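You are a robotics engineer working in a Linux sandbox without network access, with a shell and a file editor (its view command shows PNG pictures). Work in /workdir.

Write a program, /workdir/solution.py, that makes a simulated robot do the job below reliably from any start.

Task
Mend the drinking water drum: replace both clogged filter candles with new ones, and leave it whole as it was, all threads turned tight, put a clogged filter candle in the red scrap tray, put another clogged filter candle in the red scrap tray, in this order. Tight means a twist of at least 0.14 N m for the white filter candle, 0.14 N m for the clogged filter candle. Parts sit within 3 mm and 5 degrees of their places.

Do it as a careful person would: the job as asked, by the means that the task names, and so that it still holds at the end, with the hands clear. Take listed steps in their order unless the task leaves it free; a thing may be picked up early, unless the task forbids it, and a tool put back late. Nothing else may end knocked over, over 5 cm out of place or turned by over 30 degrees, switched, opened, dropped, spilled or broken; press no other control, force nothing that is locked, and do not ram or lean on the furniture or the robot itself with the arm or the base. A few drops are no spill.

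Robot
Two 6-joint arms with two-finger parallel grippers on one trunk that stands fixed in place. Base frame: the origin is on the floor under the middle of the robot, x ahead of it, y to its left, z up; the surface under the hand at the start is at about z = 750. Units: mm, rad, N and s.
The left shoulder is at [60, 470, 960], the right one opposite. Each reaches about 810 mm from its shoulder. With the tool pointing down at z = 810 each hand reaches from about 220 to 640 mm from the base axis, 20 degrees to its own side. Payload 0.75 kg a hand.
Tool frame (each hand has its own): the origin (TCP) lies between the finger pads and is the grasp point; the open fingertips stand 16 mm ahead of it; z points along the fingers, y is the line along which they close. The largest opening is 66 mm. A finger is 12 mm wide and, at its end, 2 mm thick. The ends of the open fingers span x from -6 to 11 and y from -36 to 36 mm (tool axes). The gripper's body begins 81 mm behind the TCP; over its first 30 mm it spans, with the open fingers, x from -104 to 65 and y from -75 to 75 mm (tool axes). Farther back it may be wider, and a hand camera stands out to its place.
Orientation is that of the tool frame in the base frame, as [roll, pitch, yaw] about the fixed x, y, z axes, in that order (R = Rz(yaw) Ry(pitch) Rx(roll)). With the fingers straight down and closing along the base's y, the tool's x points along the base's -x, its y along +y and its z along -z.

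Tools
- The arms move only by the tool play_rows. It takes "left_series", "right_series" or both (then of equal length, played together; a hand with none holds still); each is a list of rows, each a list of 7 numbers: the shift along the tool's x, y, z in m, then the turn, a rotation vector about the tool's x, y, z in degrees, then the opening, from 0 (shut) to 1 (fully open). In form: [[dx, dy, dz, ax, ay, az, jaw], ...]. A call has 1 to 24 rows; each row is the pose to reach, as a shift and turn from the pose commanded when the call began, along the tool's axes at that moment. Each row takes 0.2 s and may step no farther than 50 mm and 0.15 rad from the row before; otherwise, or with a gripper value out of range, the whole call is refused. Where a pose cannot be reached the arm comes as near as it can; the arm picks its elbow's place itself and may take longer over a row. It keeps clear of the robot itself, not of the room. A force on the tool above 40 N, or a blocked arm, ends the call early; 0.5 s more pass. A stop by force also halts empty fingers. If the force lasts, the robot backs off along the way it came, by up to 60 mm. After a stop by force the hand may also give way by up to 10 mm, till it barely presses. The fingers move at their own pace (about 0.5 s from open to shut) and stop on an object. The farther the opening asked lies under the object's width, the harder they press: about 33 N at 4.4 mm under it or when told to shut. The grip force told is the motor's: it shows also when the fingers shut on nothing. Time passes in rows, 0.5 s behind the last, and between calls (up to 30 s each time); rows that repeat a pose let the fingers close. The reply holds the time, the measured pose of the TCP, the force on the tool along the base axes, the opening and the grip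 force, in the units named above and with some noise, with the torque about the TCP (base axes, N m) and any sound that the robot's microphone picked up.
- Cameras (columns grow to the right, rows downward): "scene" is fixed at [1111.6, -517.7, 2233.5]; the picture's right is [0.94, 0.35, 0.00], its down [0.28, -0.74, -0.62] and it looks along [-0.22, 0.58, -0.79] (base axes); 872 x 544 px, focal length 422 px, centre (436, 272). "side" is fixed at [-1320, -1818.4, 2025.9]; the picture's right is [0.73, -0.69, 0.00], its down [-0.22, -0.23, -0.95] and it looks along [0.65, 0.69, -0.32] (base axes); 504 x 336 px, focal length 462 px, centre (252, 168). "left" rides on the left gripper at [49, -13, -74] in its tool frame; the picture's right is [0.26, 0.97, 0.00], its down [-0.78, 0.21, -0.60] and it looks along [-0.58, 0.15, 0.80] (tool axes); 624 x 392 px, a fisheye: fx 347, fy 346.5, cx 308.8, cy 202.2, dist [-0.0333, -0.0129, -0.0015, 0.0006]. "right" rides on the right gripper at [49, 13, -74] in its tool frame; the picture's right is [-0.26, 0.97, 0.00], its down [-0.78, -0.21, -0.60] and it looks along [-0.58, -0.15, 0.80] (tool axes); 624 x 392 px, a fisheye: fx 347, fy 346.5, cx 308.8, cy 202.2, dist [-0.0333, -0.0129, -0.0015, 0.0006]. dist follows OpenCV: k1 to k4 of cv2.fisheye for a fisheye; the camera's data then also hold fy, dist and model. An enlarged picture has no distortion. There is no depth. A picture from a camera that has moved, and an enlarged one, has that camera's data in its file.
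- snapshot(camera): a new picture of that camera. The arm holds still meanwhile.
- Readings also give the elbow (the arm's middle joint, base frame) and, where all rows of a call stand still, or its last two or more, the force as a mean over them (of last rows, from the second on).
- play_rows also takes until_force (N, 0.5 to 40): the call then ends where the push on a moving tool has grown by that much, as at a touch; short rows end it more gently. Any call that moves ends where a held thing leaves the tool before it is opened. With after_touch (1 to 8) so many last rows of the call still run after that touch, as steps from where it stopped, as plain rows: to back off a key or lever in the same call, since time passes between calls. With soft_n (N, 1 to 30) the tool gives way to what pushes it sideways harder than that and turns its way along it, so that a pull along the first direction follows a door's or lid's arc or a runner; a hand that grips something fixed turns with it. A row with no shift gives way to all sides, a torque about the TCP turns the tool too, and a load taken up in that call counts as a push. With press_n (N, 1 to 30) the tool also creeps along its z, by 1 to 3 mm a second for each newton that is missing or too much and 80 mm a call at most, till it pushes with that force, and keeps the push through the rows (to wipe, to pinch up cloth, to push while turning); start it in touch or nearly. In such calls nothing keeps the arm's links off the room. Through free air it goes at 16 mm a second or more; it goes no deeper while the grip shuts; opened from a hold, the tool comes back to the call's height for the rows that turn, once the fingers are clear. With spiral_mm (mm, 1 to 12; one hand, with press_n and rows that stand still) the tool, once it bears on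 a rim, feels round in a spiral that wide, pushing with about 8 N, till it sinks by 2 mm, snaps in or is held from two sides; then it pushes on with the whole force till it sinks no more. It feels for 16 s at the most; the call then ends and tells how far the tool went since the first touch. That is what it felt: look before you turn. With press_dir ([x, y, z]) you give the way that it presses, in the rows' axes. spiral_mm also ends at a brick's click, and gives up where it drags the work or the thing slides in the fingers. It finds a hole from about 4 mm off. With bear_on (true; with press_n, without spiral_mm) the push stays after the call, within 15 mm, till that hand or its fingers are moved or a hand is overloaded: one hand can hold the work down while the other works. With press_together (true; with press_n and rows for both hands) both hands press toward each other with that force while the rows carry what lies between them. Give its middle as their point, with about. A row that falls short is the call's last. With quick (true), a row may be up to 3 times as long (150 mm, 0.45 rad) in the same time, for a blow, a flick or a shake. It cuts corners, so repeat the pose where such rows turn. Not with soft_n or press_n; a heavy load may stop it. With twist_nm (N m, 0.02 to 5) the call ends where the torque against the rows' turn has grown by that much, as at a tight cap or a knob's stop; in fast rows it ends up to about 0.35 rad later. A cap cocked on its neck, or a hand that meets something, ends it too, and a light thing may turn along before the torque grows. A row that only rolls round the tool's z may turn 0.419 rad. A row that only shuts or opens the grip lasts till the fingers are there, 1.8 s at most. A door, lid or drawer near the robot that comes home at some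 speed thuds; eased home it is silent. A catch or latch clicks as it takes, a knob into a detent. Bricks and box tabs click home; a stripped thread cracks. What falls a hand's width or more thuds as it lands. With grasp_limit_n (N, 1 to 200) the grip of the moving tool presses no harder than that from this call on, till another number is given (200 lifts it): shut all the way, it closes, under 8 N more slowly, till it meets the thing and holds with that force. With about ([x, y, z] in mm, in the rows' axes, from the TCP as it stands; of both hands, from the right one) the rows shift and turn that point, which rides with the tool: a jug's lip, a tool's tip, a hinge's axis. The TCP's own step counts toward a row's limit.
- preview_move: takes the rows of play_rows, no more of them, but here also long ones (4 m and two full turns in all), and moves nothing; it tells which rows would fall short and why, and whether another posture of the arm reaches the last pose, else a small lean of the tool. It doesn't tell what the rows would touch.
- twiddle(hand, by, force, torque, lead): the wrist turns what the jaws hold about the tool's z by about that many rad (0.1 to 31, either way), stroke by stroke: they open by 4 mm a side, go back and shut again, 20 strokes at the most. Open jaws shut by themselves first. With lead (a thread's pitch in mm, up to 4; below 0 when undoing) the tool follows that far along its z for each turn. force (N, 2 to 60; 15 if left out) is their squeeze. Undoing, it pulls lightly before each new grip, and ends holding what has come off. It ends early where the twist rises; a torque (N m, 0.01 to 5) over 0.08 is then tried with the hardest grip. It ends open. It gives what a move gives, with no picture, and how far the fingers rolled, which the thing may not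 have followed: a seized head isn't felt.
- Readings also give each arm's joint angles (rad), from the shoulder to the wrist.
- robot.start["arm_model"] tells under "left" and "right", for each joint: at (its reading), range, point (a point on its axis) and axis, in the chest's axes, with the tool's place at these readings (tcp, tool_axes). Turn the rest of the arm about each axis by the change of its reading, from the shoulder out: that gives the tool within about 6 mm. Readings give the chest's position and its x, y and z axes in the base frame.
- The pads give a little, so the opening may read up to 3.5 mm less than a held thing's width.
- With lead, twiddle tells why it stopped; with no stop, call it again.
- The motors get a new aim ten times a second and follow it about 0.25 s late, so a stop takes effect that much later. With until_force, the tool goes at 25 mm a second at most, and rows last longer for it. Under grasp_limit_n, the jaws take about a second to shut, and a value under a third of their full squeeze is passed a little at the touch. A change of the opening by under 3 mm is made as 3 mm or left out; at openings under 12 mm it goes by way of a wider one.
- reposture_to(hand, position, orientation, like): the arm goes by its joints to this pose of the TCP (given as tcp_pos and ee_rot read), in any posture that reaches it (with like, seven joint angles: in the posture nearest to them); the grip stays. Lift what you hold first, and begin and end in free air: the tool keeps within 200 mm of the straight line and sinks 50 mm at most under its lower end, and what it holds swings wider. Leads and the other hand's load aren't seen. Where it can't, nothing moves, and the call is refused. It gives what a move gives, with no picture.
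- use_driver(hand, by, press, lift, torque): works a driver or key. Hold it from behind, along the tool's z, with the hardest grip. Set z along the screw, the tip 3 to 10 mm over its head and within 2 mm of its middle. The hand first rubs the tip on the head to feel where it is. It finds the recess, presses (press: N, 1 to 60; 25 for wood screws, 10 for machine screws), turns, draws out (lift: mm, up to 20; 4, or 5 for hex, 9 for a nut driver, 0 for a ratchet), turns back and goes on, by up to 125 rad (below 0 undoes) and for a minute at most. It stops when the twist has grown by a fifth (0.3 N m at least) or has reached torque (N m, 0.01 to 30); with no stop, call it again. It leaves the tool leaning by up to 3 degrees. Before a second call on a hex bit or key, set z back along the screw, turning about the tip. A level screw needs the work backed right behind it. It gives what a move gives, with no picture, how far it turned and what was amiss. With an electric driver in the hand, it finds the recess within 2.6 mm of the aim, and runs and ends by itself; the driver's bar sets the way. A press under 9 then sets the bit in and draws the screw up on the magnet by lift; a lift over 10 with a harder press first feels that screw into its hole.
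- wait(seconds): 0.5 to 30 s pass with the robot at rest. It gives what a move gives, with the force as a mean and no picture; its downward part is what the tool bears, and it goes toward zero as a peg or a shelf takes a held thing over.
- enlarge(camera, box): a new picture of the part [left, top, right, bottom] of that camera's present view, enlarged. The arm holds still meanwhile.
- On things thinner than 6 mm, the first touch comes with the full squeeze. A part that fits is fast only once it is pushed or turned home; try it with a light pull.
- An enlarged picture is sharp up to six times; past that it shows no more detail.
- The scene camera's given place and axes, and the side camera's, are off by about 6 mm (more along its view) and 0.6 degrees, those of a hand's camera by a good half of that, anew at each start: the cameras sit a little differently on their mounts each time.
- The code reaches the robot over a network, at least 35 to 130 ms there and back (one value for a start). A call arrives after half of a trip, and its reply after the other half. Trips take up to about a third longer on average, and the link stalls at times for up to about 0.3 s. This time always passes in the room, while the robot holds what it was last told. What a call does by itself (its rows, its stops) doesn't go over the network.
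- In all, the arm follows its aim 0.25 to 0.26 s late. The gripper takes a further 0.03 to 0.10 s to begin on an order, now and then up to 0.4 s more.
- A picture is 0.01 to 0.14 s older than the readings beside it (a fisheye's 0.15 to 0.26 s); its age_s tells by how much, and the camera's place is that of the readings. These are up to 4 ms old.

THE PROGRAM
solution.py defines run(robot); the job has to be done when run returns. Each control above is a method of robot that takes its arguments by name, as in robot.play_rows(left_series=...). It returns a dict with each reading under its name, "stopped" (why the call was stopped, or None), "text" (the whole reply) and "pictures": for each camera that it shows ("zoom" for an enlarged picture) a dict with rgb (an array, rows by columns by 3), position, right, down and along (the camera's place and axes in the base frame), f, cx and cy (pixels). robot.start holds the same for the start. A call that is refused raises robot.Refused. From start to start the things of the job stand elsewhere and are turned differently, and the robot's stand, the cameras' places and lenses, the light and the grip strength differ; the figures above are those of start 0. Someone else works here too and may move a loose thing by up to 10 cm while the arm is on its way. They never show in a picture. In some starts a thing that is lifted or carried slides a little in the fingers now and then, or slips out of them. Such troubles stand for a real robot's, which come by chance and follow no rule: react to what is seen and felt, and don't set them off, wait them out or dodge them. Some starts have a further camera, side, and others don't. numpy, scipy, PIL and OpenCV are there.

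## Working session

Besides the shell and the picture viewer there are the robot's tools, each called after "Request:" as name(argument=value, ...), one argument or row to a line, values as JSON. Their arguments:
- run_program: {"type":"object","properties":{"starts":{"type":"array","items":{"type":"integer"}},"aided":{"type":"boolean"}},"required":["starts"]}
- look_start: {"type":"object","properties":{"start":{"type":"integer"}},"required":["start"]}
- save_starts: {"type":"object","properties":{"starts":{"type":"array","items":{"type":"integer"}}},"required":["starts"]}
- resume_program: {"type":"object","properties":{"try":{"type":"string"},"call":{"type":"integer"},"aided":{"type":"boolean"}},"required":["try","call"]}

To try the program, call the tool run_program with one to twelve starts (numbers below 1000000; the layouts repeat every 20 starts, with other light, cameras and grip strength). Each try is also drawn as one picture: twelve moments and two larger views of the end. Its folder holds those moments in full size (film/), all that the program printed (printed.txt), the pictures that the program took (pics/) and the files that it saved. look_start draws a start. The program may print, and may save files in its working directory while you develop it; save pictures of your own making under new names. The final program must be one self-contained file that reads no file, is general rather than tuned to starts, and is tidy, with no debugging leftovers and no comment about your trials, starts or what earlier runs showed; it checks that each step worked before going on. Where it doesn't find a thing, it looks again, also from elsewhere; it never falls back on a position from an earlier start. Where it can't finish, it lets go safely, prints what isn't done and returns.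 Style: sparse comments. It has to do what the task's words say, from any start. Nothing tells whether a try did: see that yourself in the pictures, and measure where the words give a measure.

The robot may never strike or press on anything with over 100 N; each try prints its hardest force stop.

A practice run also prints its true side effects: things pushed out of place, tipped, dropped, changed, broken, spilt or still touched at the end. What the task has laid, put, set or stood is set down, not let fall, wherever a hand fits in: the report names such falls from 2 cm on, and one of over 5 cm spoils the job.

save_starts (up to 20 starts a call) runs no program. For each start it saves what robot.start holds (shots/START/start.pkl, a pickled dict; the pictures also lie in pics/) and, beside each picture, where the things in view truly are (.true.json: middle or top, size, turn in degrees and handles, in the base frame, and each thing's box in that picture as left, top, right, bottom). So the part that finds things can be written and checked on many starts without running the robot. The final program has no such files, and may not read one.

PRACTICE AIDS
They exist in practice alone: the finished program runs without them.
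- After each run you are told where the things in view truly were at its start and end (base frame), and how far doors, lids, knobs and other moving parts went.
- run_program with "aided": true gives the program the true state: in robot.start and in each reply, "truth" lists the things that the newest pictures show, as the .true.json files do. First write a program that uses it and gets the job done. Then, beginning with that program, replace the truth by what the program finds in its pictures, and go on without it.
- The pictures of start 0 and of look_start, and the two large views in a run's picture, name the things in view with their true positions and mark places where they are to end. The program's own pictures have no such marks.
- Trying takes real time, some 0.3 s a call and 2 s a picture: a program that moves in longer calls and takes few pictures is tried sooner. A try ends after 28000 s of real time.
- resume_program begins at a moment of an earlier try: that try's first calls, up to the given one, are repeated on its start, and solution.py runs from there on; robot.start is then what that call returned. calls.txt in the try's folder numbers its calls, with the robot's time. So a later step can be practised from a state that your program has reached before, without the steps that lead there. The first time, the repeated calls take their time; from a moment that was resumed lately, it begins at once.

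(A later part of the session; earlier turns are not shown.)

```bash
cd /workdir && ls && cat build.sh && wc -l src/*.py && cat src/job.py
```

```text
build.sh
old
pics
runs
shots
solution.py
src
start0
w
#!/bin/bash
cd /workdir/src; cat kin.py things.py vision.py arm.py room.py survey.py job.py main.py > ../solution.py
if [ "$1" != final ]; then cat dev.py $( [ -n "$1" ] && echo $1.py ) >> ../solution.py; fi
  221 src/arm.py
   81 src/dev.py
  521 src/job.py
  125 src/kin.py
  104 src/m7.py
   21 src/m8.py
   12 src/m9.py
   19 src/main.py
  124 src/room.py
  168 src/survey.py
  239 src/things.py
  178 src/vision.py
 1813 total


class Hands(Bench):
    """Taking, passing and laying down. The left hand takes a candle by its top, the right one by its side."""

    AJAR = 0.87
    TOP = pose(23 * Z)

    @staticmethod
    def grip(depth, slant, aside=0):
        return pose((0, aside, depth), rot(rad(slant) * Y))

    @staticmethod
    def approach(grasp, far=75, near=45):
        return [backed(grasp, far), backed(grasp, near), grasp]

    def close_on(self, arm, thing, q, poses):
        """Closes in on a thing with a look from each of two poses, and shuts the fingers at the third."""
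        far, near, grasp = (inv(thing.T) @ T for T in poses[:3])
        if arm.jaw < 1:
            arm.grip(1.0)
        self.go(arm, q)
        self.see(arm, thing)
        if norm(gap(poses[2], thing.T @ grasp) * [1, 1, 1, 120, 120, 120]) > 32:
            raise Trouble(f'the {thing.name} has moved')
        if norm(gap(arm.T, thing.T @ far)[:3]) > 12:
            arm.move(thing.T @ far)
        for _ in range(3):
            if norm(gap(arm.T, thing.T @ near)[:3]) < 4.5:
                break
            arm.move(thing.T @ near, step=15, within=3)
            self.see(arm, thing)
        arm.move(thing.T @ grasp, step=10, within=1.5)
        arm.grip(0.0)
        if abs(arm.width - thing.GRIP) > 5:
            raise Trouble(f'the {arm.side} hand has no proper grip')

    def hold(self, arm, thing):
        if isinstance(thing, Candle):
            toward = thing.T[:3, :2].T @ (arm.T[:3, 0] + arm.T[:3, 2])
            thing.T = thing.T @ pose(R=rot(bearing(toward) * Z))
        arm.held, arm.hold = thing, inv(arm.T) @ thing.T

    def release(self, arm, jaws=(AJAR,), distance=70):
        """Opens the fingers, by stages if need be, and draws them back."""
        arm.press(0)
        self.placed()
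        arm.held = None
        for jaw in jaws:
            arm.grip(max(jaw, arm.jaw))
        ways = (backed(arm.T, d) for d in np.linspace(distance, 42, 3))
        clear = [T for T in ways if arm.chain.stretch(T) > 3 and arm.line(T, 25)]
        if clear:
            arm.move(clear[0], step=10)

    def lower(self, arm, place, within=2.5):
        arm.move(shifted(place @ inv(arm.hold), 14 * Z), step=15, within=within)
        arm.move(shifted(place @ inv(arm.hold), -4 * Z), step=4, touch=True)

    def pick_up(self, arm, candle, cramped=False):
        """Takes a candle by its side; where it is cramped, also off its middle and with a finger wedged in."""
        slants, options = ((0, 72), (0.3, 84), (0.4, 66), (0.8, 60)), []
        grips = [(cost, self.grip(72 if candle.new else 68, slant)) for cost, slant in slants]
        if cramped:
            grips = [(0, backed(self.grip(*way), 3)) for way in itertools.product((45, 68), (60, 75, 90, 105), (-8, 0, 8))]
        for spin, (cost, grip) in itertools.product(rad(np.arange(0, 360, 8)), grips):
            grasp = candle.T @ pose(R=rot(spin * Z)) @ grip
            if abs(grasp[2, 1]) < 0.55 and grasp[2, 2] < 0.1:
                options.append((cost + 3 * abs(grasp[2, 1]), self.approach(grasp) + [shifted(grasp, 60 * Z)]))
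        self.close_on(arm, candle, *self.choose(arm, options, [candle], -9 if cramped else -3))
        self.hold(arm, candle)
        arm.move(shifted(arm.T, 60 * Z), step=10, within=15)

    def hand_over(self, giver, taker):
        candle, best = giver.held, (np.inf, None, None)
        if taker is self.left:
            grips = [(abs(lean) / 3, self.grip(23, lean)) for lean in (0, -5, 5, -10, 10)]
        else:
            grips = [((slant + depth - 128) / 4, self.grip(depth, slant))
                     for slant, depth in itertools.product((60, 68, 84, 100), (68, 76))]
        self.track(giver.look(), candle)
        places = itertools.product((110, 150, 200), (15, 55), (170, 210, 250, 290), (30, 45), (-60, -85))
        for z, x, y, lean, azimuth in places:
            T = Candle.at(apply(self.board, (x, y, z)), rad(azimuth), rad(lean))
            offered, cost = T @ inv(giver.hold), z / 80 + self.whim()
            if cost < best[0]:
                extra, q = self.rate(giver, [offered, backed(offered, 70)], [taker])
                cost += extra
            if cost < best[0]:
                cost += self.rate(taker, self.approach(T @ grips[0][1]), [giver])[0]
                best = min(best, (cost, q, offered), key=lambda b: b[0])
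        if best[1] is None:
            raise OutOfReach('the hands cannot meet')
        self.park(taker)
        self.go(giver, best[1])
        giver.press(0)
        self.track(giver.look(), candle)
        options = [(cost, self.approach(candle.T @ grip)) for cost, grip in grips]
        self.close_on(taker, candle, *self.choose(taker, options, [candle], least=-11))
        self.placed()
        self.hold(taker, candle)
        giver.held = None
        self.release(giver)
        self.park(giver)

    def fetch(self, arm, candle):
        """Gets a loose candle into a hand, wherever it is."""
        if candle.lost:
            self.seek(candle)
        for cramped, picker in itertools.product((False, True), (self.right, self.left)):
            if not self.holder(candle):
                with contextlib.suppress(OutOfReach):
                    self.pick_up(picker, candle, cramped)
        holder = self.holder(candle)
        if not holder:
            raise OutOfReach(f'neither hand can take the {candle.name}')
        upright, depth = inv(holder.hold)[2, 2:]
        if upright < 0.8 if holder is self.left else arm is self.left and (upright > 0.68 or depth < 56):
            self.lay(holder, self.lane())
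            self.pick_up(self.right, candle)
        if arm.held is not candle:
            self.hand_over(self.other(arm), arm)

    def lane(self):
        """Places for a lying candle between tray and drum, with their costs; the first leaves room for a second."""
        taken = any(isinstance(t, Candle) and not t.new and not self.holder(t) for t in self.things)
        places = []
        for x, y, turn in itertools.product(range(-5, 151, 15), range(150, 321, 15), (0, -0.35, -0.7, 0.35)):
            p = apply(self.board, (x, y, 25))
            cost = norm((x - 80, y - 190)) / 50 if taken else norm((x - 70, y - 300)) / 25 + max(245 - y, 0) / 6
            cost += max(80 - self.tray.distance(apply(inv(self.tray.T), [p]))[0], 0) / 8
            places.append((cost + abs(turn), Candle.at(p, self.right.azimuth(p) + turn, np.pi / 2)))
        return places

    def lay(self, arm, places, tray=None):
        """Lays the held candle at the best of some (cost, pose), on the board or in a tray."""
        candle, options = arm.held, []
        self.track(arm.look(), candle)
        for (cost, place), spin in itertools.product(places, (0, -0.25, 0.25)):
            if np.min(self.distances(apply(place, candle.BALLS[:, :3])) - candle.BALLS[:, 3]) > 8:
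                T = place @ pose(R=rot(spin * Z)) @ inv(arm.hold)
                options.append((cost + 2 * abs(spin), [shifted(T, 85 * Z), T, backed(T, 70)]))
        q, poses = self.choose(arm, options)
        place = poses[1] @ arm.hold
        self.go(arm, q)
        self.track(arm.look(), candle)
        if tray and arm.hidden(tray, arm.T) < 0.7:
            place = inv(tray.resting()) @ place
            self.see(arm, tray)
            place = tray.resting() @ place
        self.lower(arm, place)
        self.release(arm, (0.78, 0.78, self.AJAR if tray else 1.0))
        candle.T = place
        self.see(arm, candle)


class Job(Hands):
    ROLL, TIGHT = 2.95, 0.39
    TURNED = loose(5, 0.5, 1.5, 6)

    def __init__(self, robot):
        super().__init__(robot)
        self.closed, self.home = None, None

    def carry_lid(self, places):
        """Takes the lid by its knob, brings it over the best of some (cost, pose), and returns that pose."""
        arm, lid, options = self.left, self.lid, []

        def high(T, grip):
            return shifted(T, (BOARD + self.drum.HEIGHT + 25 - T[2, 3]) * Z) @ grip

        if arm.held:
            self.placed()
            grips = [(0, inv(arm.hold))]
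        else:
            lid.T, grips = lid.resting(), []
            knob = apply(lid.T, 37 * Z)
            for lean, swing in itertools.product((16, 24, 32, 40), (0, -0.25, 0.25)):
                grasp = backed(pose(knob, downward(arm.azimuth(knob) + swing, rad(lean))), 9)
                grips.append((abs(lean - 24) / 20 + abs(swing), inv(lid.T) @ grasp))
        for (cost, place), (extra, grip) in itertools.product(places, grips):
            taking = [] if arm.held else self.approach(lid.T @ grip, 75, 35)
            options.append((cost + extra, taking + [high(lid.T, grip), high(place, grip), place @ grip]))
        q, poses = self.choose(arm, options, [lid])
        place = poses[-1] @ (arm.hold if arm.held else inv(poses[2]) @ lid.T)
        if not arm.held:
            self.close_on(arm, lid, q, poses)
            self.hold(arm, lid)
        arm.move(high(lid.T, inv(arm.hold)), step=15)
        self.see(arm, lid)
        arm.move(high(place, inv(arm.hold)))
        self.see(arm, lid)
        return place

    def open_drum(self):
        arm, lid = self.left, self.lid
        if lid.lost:
            self.seek(lid)
        if arm.held or lid.p[2] > BOARD + 75:
            if self.home is None and not arm.held:
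                self.drum.T = pose((*lid.middle[:2], BOARD), self.drum.T[:3, :3])
            places = []
            for x, y in itertools.product(range(30, 391, 20), range(230, 671, 20)):
                place = pose(apply(self.board, (x, y, 0)), lid.resting()[:3, :3])
                column = np.vstack([apply(place, lid.BALLS[:, :3] + z * Z) for z in (0, 40, 150)])
                away = norm(place[:3, 3] - self.drum.p)
                if 248 < away < 300 and self.distances(column, [lid]).min() > 28:
                    places.append((away / 30 + 3 * (y < 450), place))
            place = self.carry_lid(places)
            self.lower(arm, place)
            self.release(arm)
            lid.T = place
            self.see(arm, lid)

    def find_sockets(self):
        """Sees how the drum is turned; socket 0 becomes the farther one."""
        drum = self.drum
        self.seek(drum, distance=260)
        if drum.T[:3, 0] @ (drum.p - self.left.chain.shoulder) > 0:
            drum.T = drum.T @ pose(R=rot(np.pi * Z))
        self.closed = inv(drum.resting()) @ pose((*drum.resting()[:2, 3], self.lid.LEVELS[1]), self.lid.resting()[:3, :3])
        self.home = drum.resting()

    def find_drum(self):
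        """Seeks the drum anew; where someone has moved it, that is its place from now on."""
        if self.left.held:
            self.hand_over(self.left, self.right)
        before = self.drum.resting()
        self.seek(self.drum, distance=260)
        shift = gap(before, self.drum.resting())[:3]
        if norm(shift) > 30:
            self.home = shifted(self.home, shift)

    def astray(self, goal, shift, turn):
        off = gap(self.drum.resting(), goal)
        return norm(off[:3]) > shift or abs(off[5]) > turn

    def slide(self, goal):
        """Slides the drum over the board by one of its candles, which may ease that one's thread."""
        arm, drum, options = self.left, self.drum, []
        if arm.held:
            self.hand_over(arm, self.right)
        drum.T = drum.resting()
        for (candle, seat), lean in itertools.product(drum.parts(), rad([0, 12, 24])):
            p = apply(drum.T @ seat, self.TOP[:3, 3])
            grasp = pose(p, downward(arm.azimuth(p), lean))
            if arm.chain.stretch(goal @ inv(drum.T) @ grasp) > 6:
                options.append((3 * lean + 20 * (candle.undone > 1) + 5 * candle.new, self.approach(grasp)))
        self.close_on(arm, drum, *self.choose(arm, options))
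        candle = min(drum.parts(), key=lambda part: norm(gap(drum.T @ part[1], arm.T)[:2]))[0]
        candle.undone = max(candle.undone, 0.5 * candle.new)
        arm.move(goal @ inv(drum.resting()) @ arm.T, step=4, within=2.5)
        drum.T = goal
        self.release(arm)
        self.see(arm, drum, spread=self.TURNED)

    def bring_near(self, k):
        """Keeps the drum as near to its place as the reach for a socket allows."""
        arm, drum = self.left, self.drum
        if drum.lost:
            self.find_drum()
        above = shifted(drum.seat(k) @ self.TOP, 45 * Z)
        lack = 18 - arm.chain.stretch(self.home @ above)
        goal = shifted(self.home, -1.05 * lack * (lack > 4) * heading(arm.azimuth(apply(self.home, above[:3, 3]))))
        if arm.chain.stretch(drum.resting() @ above) < 9 or self.astray(goal, 25, 0.28):
            self.slide(goal)

    def way_in(self, k, grip, heights, rolls):
        """Plans the way down to a socket by two heights, leaning about the candle's tip where the arm is short."""
        arm, drum, options = self.left, self.drum, []
        drum.T = drum.resting()
        tip = apply(drum.T @ drum.seat(k), Candle.LENGTH * Z)

        def tool(height, roll, lean=0.0):
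            axes = downward(arm.azimuth(tip), lean, -roll - arm.offset[5])
            return backed(pose(tip + height * Z, axes), Candle.LENGTH) @ grip

        for roll in rolls:
            cost = sum(4 * arm.hidden(drum, tool(height, roll)) for height in heights)
            options += [(cost + 2 * lean, [tool(heights[0], roll, lean), tool(heights[1], roll), tool(0, roll)])
                        for lean in rad([0, 6, 12, 18, 24])]
        return self.choose(arm, options)

    def grip_socket(self, k, way):
        """Grips a socket's candle with room for the wrist to roll one way; tells whether the grip is a new one."""
        arm, height = self.left, 80
        if arm.jaw == 0:
            if way * arm.raw[5] < self.ROLL - 0.4:
                return False
            self.release(arm, distance=46)
            arm.roll(-way * self.ROLL)
            height = 44
        self.bring_near(k)
        self.close_on(arm, self.drum, *self.way_in(k, self.TOP, (height, 44), [-way * self.ROLL]))
        return True

    def turn(self, k, angle, force=6, **options):
        """Unscrews a socket's candle by an angle, leaning on it; tells whether no twist stopped it."""
        arm, candle = self.left, self.drum.candles[k]
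        way, goal = np.sign(angle), candle.undone + angle
        while way * (goal - candle.undone) > 0.08:
            self.grip_socket(k, way)
            arm.press(force)
            before = arm.raw[5]
            ran = arm.roll(np.clip(arm.command[5] + goal - candle.undone, -self.ROLL, self.ROLL), touch=True, **options)
            candle.undone += arm.raw[5] - before
            if not ran or abs(arm.raw[5] - arm.command[5]) > 0.06:
                return False
        return True

    def loosen(self, k):
        """Breaks a thread's hold while leaning on it, so that the drum does not turn along."""
        arm, drum = self.left, self.drum
        self.grip_socket(k, 1)
        for force in (14, 22, 28):
            before, roll, undone = drum.T, arm.command[5], drum.candles[k].undone
            self.turn(k, 0.22, force, step=0.06)
            self.see(arm, drum, spread=self.TURNED)
            if abs(gap(before, drum.T)[5]) < 0.1:
                return self.turn(k, 1.3, force, step=0.15)
            arm.roll(roll, step=0.06, touch=True)
            drum.T, drum.candles[k].undone = before, undone
        raise Trouble('the drum turns along with the candle')

    def detach(self, k):
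        candle = self.drum.candles[k]
        candle.T, candle.lost = self.drum.T @ self.drum.seat(k), False
        self.drum.candles[k] = None
        self.things.append(candle)

    def attach(self, k, candle):
        self.left.held, self.drum.candles[k] = None, candle
        self.things.remove(candle)

    def gauge(self, k, candle):
        """How far a candle's tip is beside and above its seat."""
        tip = apply(inv(self.drum.T @ self.drum.seat(k)) @ candle.T, candle.LENGTH * Z)
        return norm(tip[:2]), candle.LENGTH - tip[2]

    def take_out(self, k):
        arm, drum, candle = self.left, self.drum, self.drum.candles[k]
        if not candle:
            return
        if candle.undone < 1 or candle.new:
            self.loosen(k)
        if not self.turn(k, max(candle.THREAD + 3.3 - candle.undone, 5)):
            raise Trouble(f'the {candle.name} does not turn')
        self.detach(k)
        self.hold(arm, candle)
        arm.move(shifted(arm.T, 15 * Z), step=5, within=3)
        if not self.track(arm.look(), drum) or norm(gap(drum.T, drum.resting()) * [0, 0, 1, 120, 120, 0]) > 5:
            arm.move(shifted(arm.T, -15 * Z), step=5, touch=True)
            self.attach(k, candle)
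            raise Trouble(f'the {candle.name} is not free of its thread')
        arm.move(self.way_in(k, inv(arm.hold), (155, 22), [arm.raw[5]])[1][0], step=15)

    def lay_aside(self, candle):
        self.fetch(self.right, candle)
        self.lay(self.right, self.lane())

    def put_in(self, k):
        """Stands a new candle in a socket."""
        arm, drum, candle = self.left, self.drum, self.new[k]
        self.bring_near(k)
        self.fetch(arm, candle)
        if not self.track(arm.look(), candle) or arm.hold[2, 2] < 0.96:
            self.fetch(self.right, candle)
            self.fetch(arm, candle)
            self.see(arm, candle)
        q, poses = self.way_in(k, inv(arm.hold), (155, 22), np.linspace(-1, 2.6, 10))
        above, hover = (inv(drum.T) @ T @ arm.hold for T in poses[:2])
        self.go(arm, q)
        self.see(arm, drum, candle)
        arm.move(drum.T @ above @ inv(arm.hold), within=8)
        for _ in range(6):
            for within in (2.5, 1.0, 1.0, 1.0):
                arm.move(drum.T @ hover @ inv(arm.hold), 12, within, point=apply(arm.hold, candle.LENGTH * Z))
                self.see(arm, drum, candle)
                if self.gauge(k, candle)[0] < 1.4:
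                    break
            arm.move(shifted(drum.T @ hover @ inv(arm.hold), -19 * Z), step=4, touch=True)
            self.see(arm, drum, candle)
            beside, rise = self.gauge(k, candle)
            if beside < 3 and rise < 8.4:
                self.attach(k, candle)
                candle.undone = candle.THREAD
                if norm(apply(arm.hold, candle.LENGTH * Z)[:2]) > 4:
                    self.release(arm)
                return
        arm.move(poses[0], step=15)
        raise Trouble('the new candle does not find its socket')

    def snug(self, k):
        """Turns a candle on in small steps; tells whether the twist has come up to tight."""
        arm, drum, candle = self.left, self.drum, self.drum.candles[k]
        twists, pressing = [0], False
        while candle.undone > -4:
            if self.grip_socket(k, -1) or not pressing:
                arm.press(14)
                first = drum.T
            step = 0.04 if twists[-1] < 0.2 else 0.012 * (twists[-1] < self.TIGHT)
            pressing = arm.roll(arm.command[5] - step, touch=True)
            candle.undone -= max(step, 0.01)
            twists.append(-arm.twist)
            if min(twists[-2:]) > self.TIGHT:
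                return True
            if len(twists) % 16 == 0:
                self.see(arm, drum, spread=self.TURNED)
                if gap(first, drum.T)[5] < -0.12:
                    if np.median(twists[-5:]) < self.TIGHT - 0.08:
                        raise Trouble('the drum turns along with the candle')
                    return True
        return False

    def fit(self, k):
        """Puts a new candle in and screws it tight; one that does not go home comes out again."""
        arm, drum, candle = self.left, self.drum, self.new[k]
        if candle not in drum.candles:
            self.put_in(k)
        if candle.undone > 1:
            self.turn(k, 0.6 - candle.undone, twist_nm=0.2)
        tight = self.snug(k)
        arm.roll(arm.raw[5])
        self.release(arm)
        self.see(arm, drum, spread=self.TURNED)
        self.detach(k)
        home = self.gauge(k, candle)[1] < 3.5 if self.track(arm.look(), candle) else candle.undone < 3
        self.attach(k, candle)
        if not (tight and home):
            self.take_out(k)
            raise Trouble('the new candle does not come tight on its seat')
        candle.undone = 0.0

    def lid_lean(self):
        """Looks which way the lid leans: toward its low side."""
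        self.see(self.left, self.lid, spread=self.HELD)
        return self.lid.T[:3, 2] * (1, 1, 0)

    def close_drum(self):
        arm, lid, drum = self.left, self.lid, self.drum
        self.open_drum()
        self.find_drum()
        if self.astray(self.home, 30, 0.35):
            self.slide(self.home)
        for k, candle in enumerate(self.new):
            if candle.undone:
                self.fit(k)
        place = self.carry_lid([(0, drum.resting() @ self.closed)])
        for _ in range(6):
            self.lower(arm, place, within=0.8)
            lean = self.lid_lean()
            if norm(lean) < rad(1.2):
                break
            place = shifted(place, 1.8 * unit(lean))
        if norm(lean) < rad(3) and lid.p[2] < lid.LEVELS[1] + 6:
            self.release(arm)
        if arm.held or norm(self.lid_lean()) > rad(1.3) or lid.p[2] > lid.LEVELS[1] + 3:
            raise Trouble('the lid does not sit in the drum')
        self.park(arm)

    def in_tray(self, candle):
        inside = abs(apply(inv(self.tray.resting()), candle.middle)) < [*(self.tray.HALF - 15), 48]
        return inside.all() and not self.holder(candle)

    def scrap(self, candle):
        tray = self.tray
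        if tray.lost and self.right.held:
            self.lay_aside(self.right.held)
        if not self.right.held:
            self.seek(tray, distance=260)
        if candle.lost:
            self.seek(candle)
        if not self.in_tray(candle):
            self.fetch(self.right, candle)
            spots = itertools.product((-4, 4), (-51, -43, -35, 0, 35, 43, 51), (0, np.pi), (0, -0.2, 0.2))
            self.lay(self.right, [(abs(abs(y) - 43) / 12 + abs(turn),
                                   tray.resting() @ Candle.at((x, y, tray.FLOOR + 25), end + turn, np.pi / 2))
                                  for x, y, end, turn in spots], tray)
        if not self.in_tray(candle):
            raise Trouble('the clogged candle does not lie in the tray')

    def clear(self):
        for arm in self.arms:
            self.park(arm)

    def recover(self):
        """Frees the empty hands, and takes the full ones off whatever they touch."""
        empty, full = ([arm for arm in self.arms if bool(arm.held) == loaded] for loaded in (False, True))
        for arm in empty + full + empty:
            with contextlib.suppress(Trouble):
                other = self.other(arm)
                if arm.held and other.distance(arm.balls(arm.q)[0], other.q, False).min() < 45:
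                    arm.move(backed(arm.T, 45), step=8)
                elif arm.held:
                    arm.move(shifted(arm.T, 15 * Z), step=8)
                elif arm.jaw == 0 or self.gaps(arm, [arm.q]).min() < 15:
                    self.release(arm)

    def attempt(self, step, *arguments):
        for self.failures in range(5):
            try:
                step(*arguments)
                return True
            except Trouble as trouble:
                print(f'Trouble: {trouble}.')
                self.recover()
        return False

    def let_go(self):
        for arm in self.arms:
            if arm.held is self.lid:
                self.attempt(self.open_drum)
            elif arm.held:
                self.attempt(self.lay_aside, arm.held)
        for arm in self.arms:
            with contextlib.suppress(Trouble):
                if arm.held:
                    centres, radii = arm.balls(arm.q)
                    arm.move(shifted(arm.T, (BOARD - np.min(centres[:, 2] - radii)) * Z), step=5, touch=True)
                    self.release(arm)
        self.attempt(self.clear)
```

```bash
cd /workdir && cat src/kin.py src/things.py
```

```text
import contextlib
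import itertools

import cv2
import numpy as np
from scipy.ndimage import gaussian_filter1d
from scipy.spatial.transform import Rotation

X, Y, Z = np.eye(3)
norm = np.linalg.norm
rad = np.radians


class Trouble(Exception):
    pass


class OutOfReach(Trouble):
    pass


def unit(v):
    v = np.asarray(v, float)
    return v / (norm(v, axis=-1, keepdims=True) + 1e-12)


def rot(v):
    return cv2.Rodrigues(np.asarray(v, float))[0]


def rotvec(R):
    return Rotation.from_matrix(R[:3, :3]).as_rotvec()


def pose(p=(0, 0, 0), R=np.eye(3)):
    T = np.eye(4)
    T[:3, :3], T[:3, 3] = R, p
    return T


def inv(T):
    return pose(-T[:3, :3].T @ T[:3, 3], T[:3, :3].T)


def apply(T, points):
    return np.asarray(points, float) @ T[:3, :3].T + T[:3, 3]


def gap(A, B):
    """Shift and turn that take pose A to pose B, in base axes."""
    return np.r_[B[:3, 3] - A[:3, 3], rotvec(B[:3, :3] @ A[:3, :3].T)]


def nudged(T, d):
    return pose(T[:3, 3] + d[:3], rot(d[3:]) @ T[:3, :3])


def shifted(T, d):
    return pose(T[:3, 3] + d, T[:3, :3])


def backed(T, distance):
    return shifted(T, -distance * T[:3, 2])


def heading(angle):
    return np.array([np.cos(angle), np.sin(angle), 0.0])


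def bearing(v):
    return np.arctan2(v[1], v[0])


def downward(azimuth, lean=0.0, roll=0.0):
    """Axes with z down, leant out toward the azimuth; at roll 0, x lies on the near side."""
    return rot(azimuth * Z) @ rot((np.pi - lean) * Y) @ rot(roll * Z)


class Chain:
    """An arm's kinematics: waist, shoulder, elbow and a wrist whose three axes meet."""

    def __init__(self, start, side):
        model = start['arm_model'][side]
        self.live = [i for i, a in enumerate(model['axis']) if norm(a) > 0.5]
        self.limits = np.array(model['range'])[self.live].T
        upright, axes, points = np.eye(4), [], []
        for i in self.live:
            axis, point = unit(model['axis'][i]), np.array(model['point'][i])
            axes.append(upright[:3, :3] @ axis)
            points.append(apply(upright, point))
            turn = rot(-model['at'][i] * axis)
            upright = upright @ pose(point - turn @ point, turn)
        self.sign = np.sign(np.sum(axes, axis=1))
        self.shoulder = points[1] + start['chest position']
        upper = points[2] - points[1]
        self.crank = np.arctan2(upper[0], upper[2])
        self.links = norm(upper), norm(points[4] - points[2]), norm(apply(upright, model['tcp']) - points[4])

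    def frames(self, q):
        """Poses of the elbow, the wrist and the tool."""
        a = q * self.sign
        R = rot(a[0] * Z) @ rot((a[1] + self.crank) * Y)
        elbow = pose(self.shoulder + self.links[0] * R[:, 2], R @ rot((a[2] - self.crank) * Y))
        wrist = elbow @ pose(self.links[1] * Z, rot(a[3] * Z) @ rot(a[4] * Y))
        return elbow, wrist, wrist @ pose(self.links[2] * Z, rot(a[5] * Z))

    def fk(self, q):
        return self.frames(q)[2]

    def stretch(self, T):
        """How many mm the wrist could go farther out."""
        return sum(self.links[:2]) - norm(backed(T, self.links[2])[:3, 3] - self.shoulder)

    def ik(self, T):
        """The posture with the elbow up and the wrist bent down that gives a pose, or None."""
        upper, fore, hand = self.links
        d = backed(T, hand)[:3, 3] - self.shoulder
        span = norm(d)
        if not 100 < span < upper + fore:
            return None
        rise = np.arccos((upper ** 2 + span ** 2 - fore ** 2) / (2 * upper * span))
        bend = np.arccos((span ** 2 - upper ** 2 - fore ** 2) / (2 * upper * fore))
        a = [bearing(d), np.arccos(d[2] / span) - rise - self.crank, bend + self.crank]
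        M = (rot(a[0] * Z) @ rot((a[1] + a[2]) * Y)).T @ T[:3, :3]
        return self.sign * np.r_[a, bearing(M[:, 2]), np.arccos(np.clip(M[2, 2], -1, 1)), np.arctan2(M[2, 1], -M[2, 0])]


BOARD = 759.0
PLAIN, BLUE, RED, KNOB, RIM = range(5)


def box_distance(points, low, high):
    d = np.maximum(low - points, points - high)
    return norm(np.maximum(d, 0), axis=1) + np.minimum(d.max(1), 0)


def tube_distance(points, inner, outer, height):
    return box_distance(np.c_[norm(points[:, :2], axis=1), points[:, 2]], (inner or -outer, 0), (outer, height))


def stroke(points, along, outward, tint):
    """Rows of an outline: a point, the step to the next one, the way outward and the tint inside."""
    return np.c_[points, np.broadcast_to(along, points.shape), np.broadcast_to(outward, points.shape),
                 np.full(len(points), tint)]


def moved(T, outline):
    R = T[:3, :3].T
    return np.c_[apply(T, outline[:, :3]), outline[:, 3:6] @ R, outline[:, 6:9] @ R, outline[:, 9]]


def ring(z, r, tint=PLAIN, slope=(0, 1)):
    angles = np.linspace(0, 2 * np.pi, 240, endpoint=False)
    out = np.c_[np.cos(angles), np.sin(angles), 0 * angles]
    return stroke(r * out + z * Z, np.cross(Z, out) * r * angles[1], slope[0] * Z + slope[1] * out, tint)


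def turned(profile, eye, tint=PLAIN):
    """The outline of a convex turned body with these corners (z, radius), as seen from the eye."""
    corners = np.array([(profile[0][0], 0), *profile, (profile[-1][0], 0)], float)
    normals = unit(np.diff(corners, axis=0)[:, ::-1] * (-1, 1))
    parts = []
    for k, ((z, r), end) in enumerate(zip(corners[1:-1], corners[2:])):
        rim = ring(z, r, tint, normals[k] + normals[k + 1])
        facing = [np.sum(ring(z, r, tint, n)[:, 6:9] * (eye - rim[:, :3]), axis=1) > 0 for n in normals[k:k + 2]]
        parts.append(rim[facing[0] != facing[1]])
        nz, nr = normals[k + 1]
        cosine = (r * nr - nz * (eye[2] - z)) / (nr * norm(eye[:2]) + 1e-9)
        for sign in (1, -1) if abs(cosine) < 1 else ():
            out = heading(bearing(eye) + sign * np.arccos(cosine))
            line = np.linspace(r * out + z * Z, end[1] * out + end[0] * Z, int(norm(end - (z, r))) + 2)
            parts.append(stroke(line[1:], line[1] - line[0], nr * out + nz * Z, tint))
    return np.vstack(parts)


def behind(points, eye, low, high, radius):
    """Which points an upright cylinder hides."""
    d = eye - points
    a, b = np.sort(np.clip((np.array([[low], [high]]) - points[:, 2]) / (d[:, 2] + 1e-9), 0, 1), axis=0)
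    t = np.clip(-np.sum(points[:, :2] * d[:, :2], axis=1) / (np.sum(d[:, :2] ** 2, axis=1) + 1e-9), a, b)
    return (b > a) & (norm(points[:, :2] + t[:, None] * d[:, :2], axis=1) < radius)


def loose(shift, turn, lift=None, spin=None):
    """A spread of so many mm and degrees; along and about the upright they may differ."""
    return np.diag([shift, shift, shift if lift is None else lift, *rad([turn, turn, turn if spin is None else spin])])


class Thing:
    """Its distance, hides and outline work in its own frame T."""

    LEVELS, SPREAD = [BOARD], loose(4, 0.5, 1.5, 2)

    def __init__(self, T):
        self.T, self.lost, self.fallen = T, True, False

    @property
    def p(self):
        return self.T[:3, 3]

    @property
    def middle(self):
        return apply(self.T, self.MIDDLE)

    def hides(self, points, eye):
        return np.zeros(len(points), bool)

    def resting(self):
        """The nearest pose in which it stands level."""
        height = min(self.LEVELS, key=lambda z: abs(z - self.p[2]))
        return pose((*self.middle[:2], height), rot(bearing(self.T[:3, 0]) * Z))

    def guesses(self, view):
        steps = range(-210, 211, 70)
        return [pose((self.p[0] + x, self.p[1] + y, z), self.resting()[:3, :3])
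                for x, y, z in itertools.product(steps, steps, self.LEVELS)]

    def admits(self, fit):
        return True


class Block(Thing):
    def __init__(self, T, low, high):
        self.T, self.lost, self.low, self.high = T, False, low, high

    def distance(self, points):
        return box_distance(points, self.low, self.high)


class Candle(Thing):
    """Its frame lies on its top, with z toward the stem."""

    LENGTH, GRIP, MIDDLE, SPREAD = 127.0, 45.0, 60.0 * Z, loose(3, 2)
    THREAD, PITCH = 8 * np.pi, 1.75
    BODY = [(0.5, 5.0), (2.5, 14.2), (8.4, 20.9), (17.4, 23.5), (101.5, 23.5)]
    COLLAR = [(101.5, 25.9), (114.5, 25.9)]
    CORES = [(2.7, 9, 14.0), (8.6, 18, 20.7), (17.4, 101.5, 23.3), (102, 114, 25.4)]
    BALLS = np.array([(0, 0, 22, 24), (0, 0, 48, 24), (0, 0, 74, 24), (0, 0, 100, 25), (0, 0, 119, 8)])

    def __init__(self, new):
        super().__init__(np.eye(4))
        self.new, self.name = new, 'new candle' if new else 'clogged candle'
        self.undone = 0.0

    @staticmethod
    def at(middle, azimuth, lean):
        return backed(pose(middle, downward(azimuth, lean)), Candle.MIDDLE[2])

    def distance(self, points):
        return tube_distance(points, 0, 25, self.LENGTH)

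    def hides(self, points, eye):
        return np.any([behind(points, eye, *core) for core in self.CORES], axis=0)

    def outline(self, eye):
        body, foot = turned(self.BODY, eye), ring(*self.BODY[-1], BLUE, (-1, -0.01))
        return np.vstack([body[body[:, 2] < 100.5], foot, turned(self.COLLAR, eye, BLUE)])

    def resting(self):
        return self.T

    def guesses(self, view):
        """Poses with the collar at a blue patch: standing or lying, and after a fall also propped up."""
        ways = [(24, 0), (24, 90)] + [(28, 65), (50, 90), (70, 115)] * self.fallen
        return [backed(pose(p, downward(a, rad(lean))), 108) for height, lean in ways
                for p in view.blobs(BLUE, BOARD + height) for a in rad(range(0, 360, 15) if lean else [0])]

    def has_colour(self, view, T):
        colours = view.sample(apply(T, np.outer(range(15, 80, 4), Z))[None])[0][0]
        red, _, blue = colours[np.argsort(-colours.sum(1))[:6]].mean(0) + 5
        return (np.log(red / blue) < 0.45) == self.new

    def admits(self, fit):
        rivals = [t.T for t in fit.view.others if isinstance(t, Candle) and t is not self and not t.lost]
        rivals += [t.T @ T for t in fit.view.others if isinstance(t, Drum) and not t.lost for _, T in t.parts()]
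        return (self.has_colour(fit.view, fit.T) and fit.share(BLUE) > 0.3
                and all(norm(apply(T, self.MIDDLE) - apply(fit.T, self.MIDDLE)) > 35 for T in rivals))


class Lid(Thing):
    name = 'lid'
    RADIUS, EDGE, GRIP, MIDDLE, LEVELS = 114.0, 11.2, 31.0, 10.0 * Z, [BOARD, BOARD + 150]
    SPREAD = loose(4, 1.5, 2, 2)
    HANDLE = [(31.9, 15.6), (42.4, 15.6), (43.9, 14.0)]
    BALLS = np.c_[ring(8, RADIUS - 8)[::10, :3], np.full(24, 8)]

    def distance(self, points):
        return np.minimum(tube_distance(points, 0, self.RADIUS, 22), tube_distance(points, 0, 16, 44))

    def hides(self, points, eye):
        return behind(points, eye, 0, self.EDGE - 1, self.RADIUS - 2) | behind(points, eye, 9, 20, 60)

    def outline(self, eye):
        return np.vstack([ring(self.EDGE, self.RADIUS), turned(self.HANDLE, eye, KNOB)])

    def admits(self, fit):
        return fit.share(KNOB) > 0.4


class Drum(Thing):
    name = 'drum'
    RADIUS, BORE, HEIGHT, FLOOR, GRIP, MIDDLE = 113.3, 108.5, 158.0, 26.0, Candle.GRIP, 158.0 * Z

    def __init__(self, T, candles):
        super().__init__(T)
        self.candles = list(candles)

    def seat(self, k):
        """The pose of the candle in a socket; for an empty one, of a candle that is screwed home."""
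        candle = self.candles[k]
        rise = np.clip(candle.undone, 0, candle.THREAD) / (2 * np.pi) * candle.PITCH if candle else 0
        return pose((100 * k - 50, 0, 153.5 + rise), downward(0))

    def parts(self):
        return [(candle, self.seat(k)) for k, candle in enumerate(self.candles) if candle]

    def distance(self, points):
        return np.min([tube_distance(points, self.BORE, self.RADIUS, self.HEIGHT),
                       tube_distance(points, 0, self.RADIUS, self.FLOOR),
                       *(candle.distance(apply(inv(T), points)) for candle, T in self.parts())], axis=0)

    def hides(self, points, eye):
        d = eye - points
        mouth = points + d * ((self.HEIGHT - points[:, 2]) / d[:, 2])[:, None]
        inside = norm(points[:, :2], axis=1) < self.BORE - 1
        hidden = np.where(inside, (points[:, 2] < self.HEIGHT) & (norm(mouth[:, :2], axis=1) > self.BORE - 1),
                          behind(points, eye, 0, self.HEIGHT - 0.5, self.RADIUS))
        for candle, T in self.parts():
            hidden |= candle.hides(apply(inv(T), points), apply(inv(T), eye))
        return hidden

    def outline(self, eye):
        candles = [moved(T, candle.outline(apply(inv(T), eye))) for candle, T in self.parts()]
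        return np.vstack([ring(self.HEIGHT, self.RADIUS, RIM), ring(self.HEIGHT, self.BORE, RIM), *candles])

    def guesses(self, view):
        places = view.scan(self, super().guesses(view))[:2]
        alike = all(self.candles) and self.candles[0].new == self.candles[1].new
        return [T @ pose(R=rot(a * Z)) for T in places for a in rad(np.arange(-84, 90 if alike else 276, 6))]

    def admits(self, fit):
        return fit.share(PLAIN) > 0.38 and all(candle.has_colour(fit.view, fit.T @ T) for candle, T in self.parts())


class Tray(Thing):
    name = 'red scrap tray'
    HALF, HEIGHT, FLOOR, MIDDLE = np.array([84.4, 108.3]), 55.0, 4.0, 55.0 * Z

    def distance(self, points):
        wall = abs(box_distance(points[:, :2], 2 - self.HALF, self.HALF - 2)) - 2
        return box_distance(np.c_[wall, points[:, 2]], (-200, -200), (0, self.HEIGHT))

    def outline(self, eye):
        parts = []
        for out in (X, Y, -X, -Y):
            along, side = np.cross(Z, out), out * np.r_[self.HALF, 0]
            half = abs(along[:2]) @ self.HALF - 22
            height, outward = (3, out - Z) if (eye - side) @ out > 0 else (self.HEIGHT, out + Z)
            parts.append(stroke(side + height * Z + np.outer(np.arange(-half, half), along), along, outward, RED))
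        return np.vstack(parts)

    def guesses(self, view):
        spots = view.blobs(RED, BOARD + 30)[:3]
        return super().guesses(view) + [pose(p - 30 * Z, rot(a * Z)) for p in spots for a in rad(np.arange(-90, 90, 10))]
```

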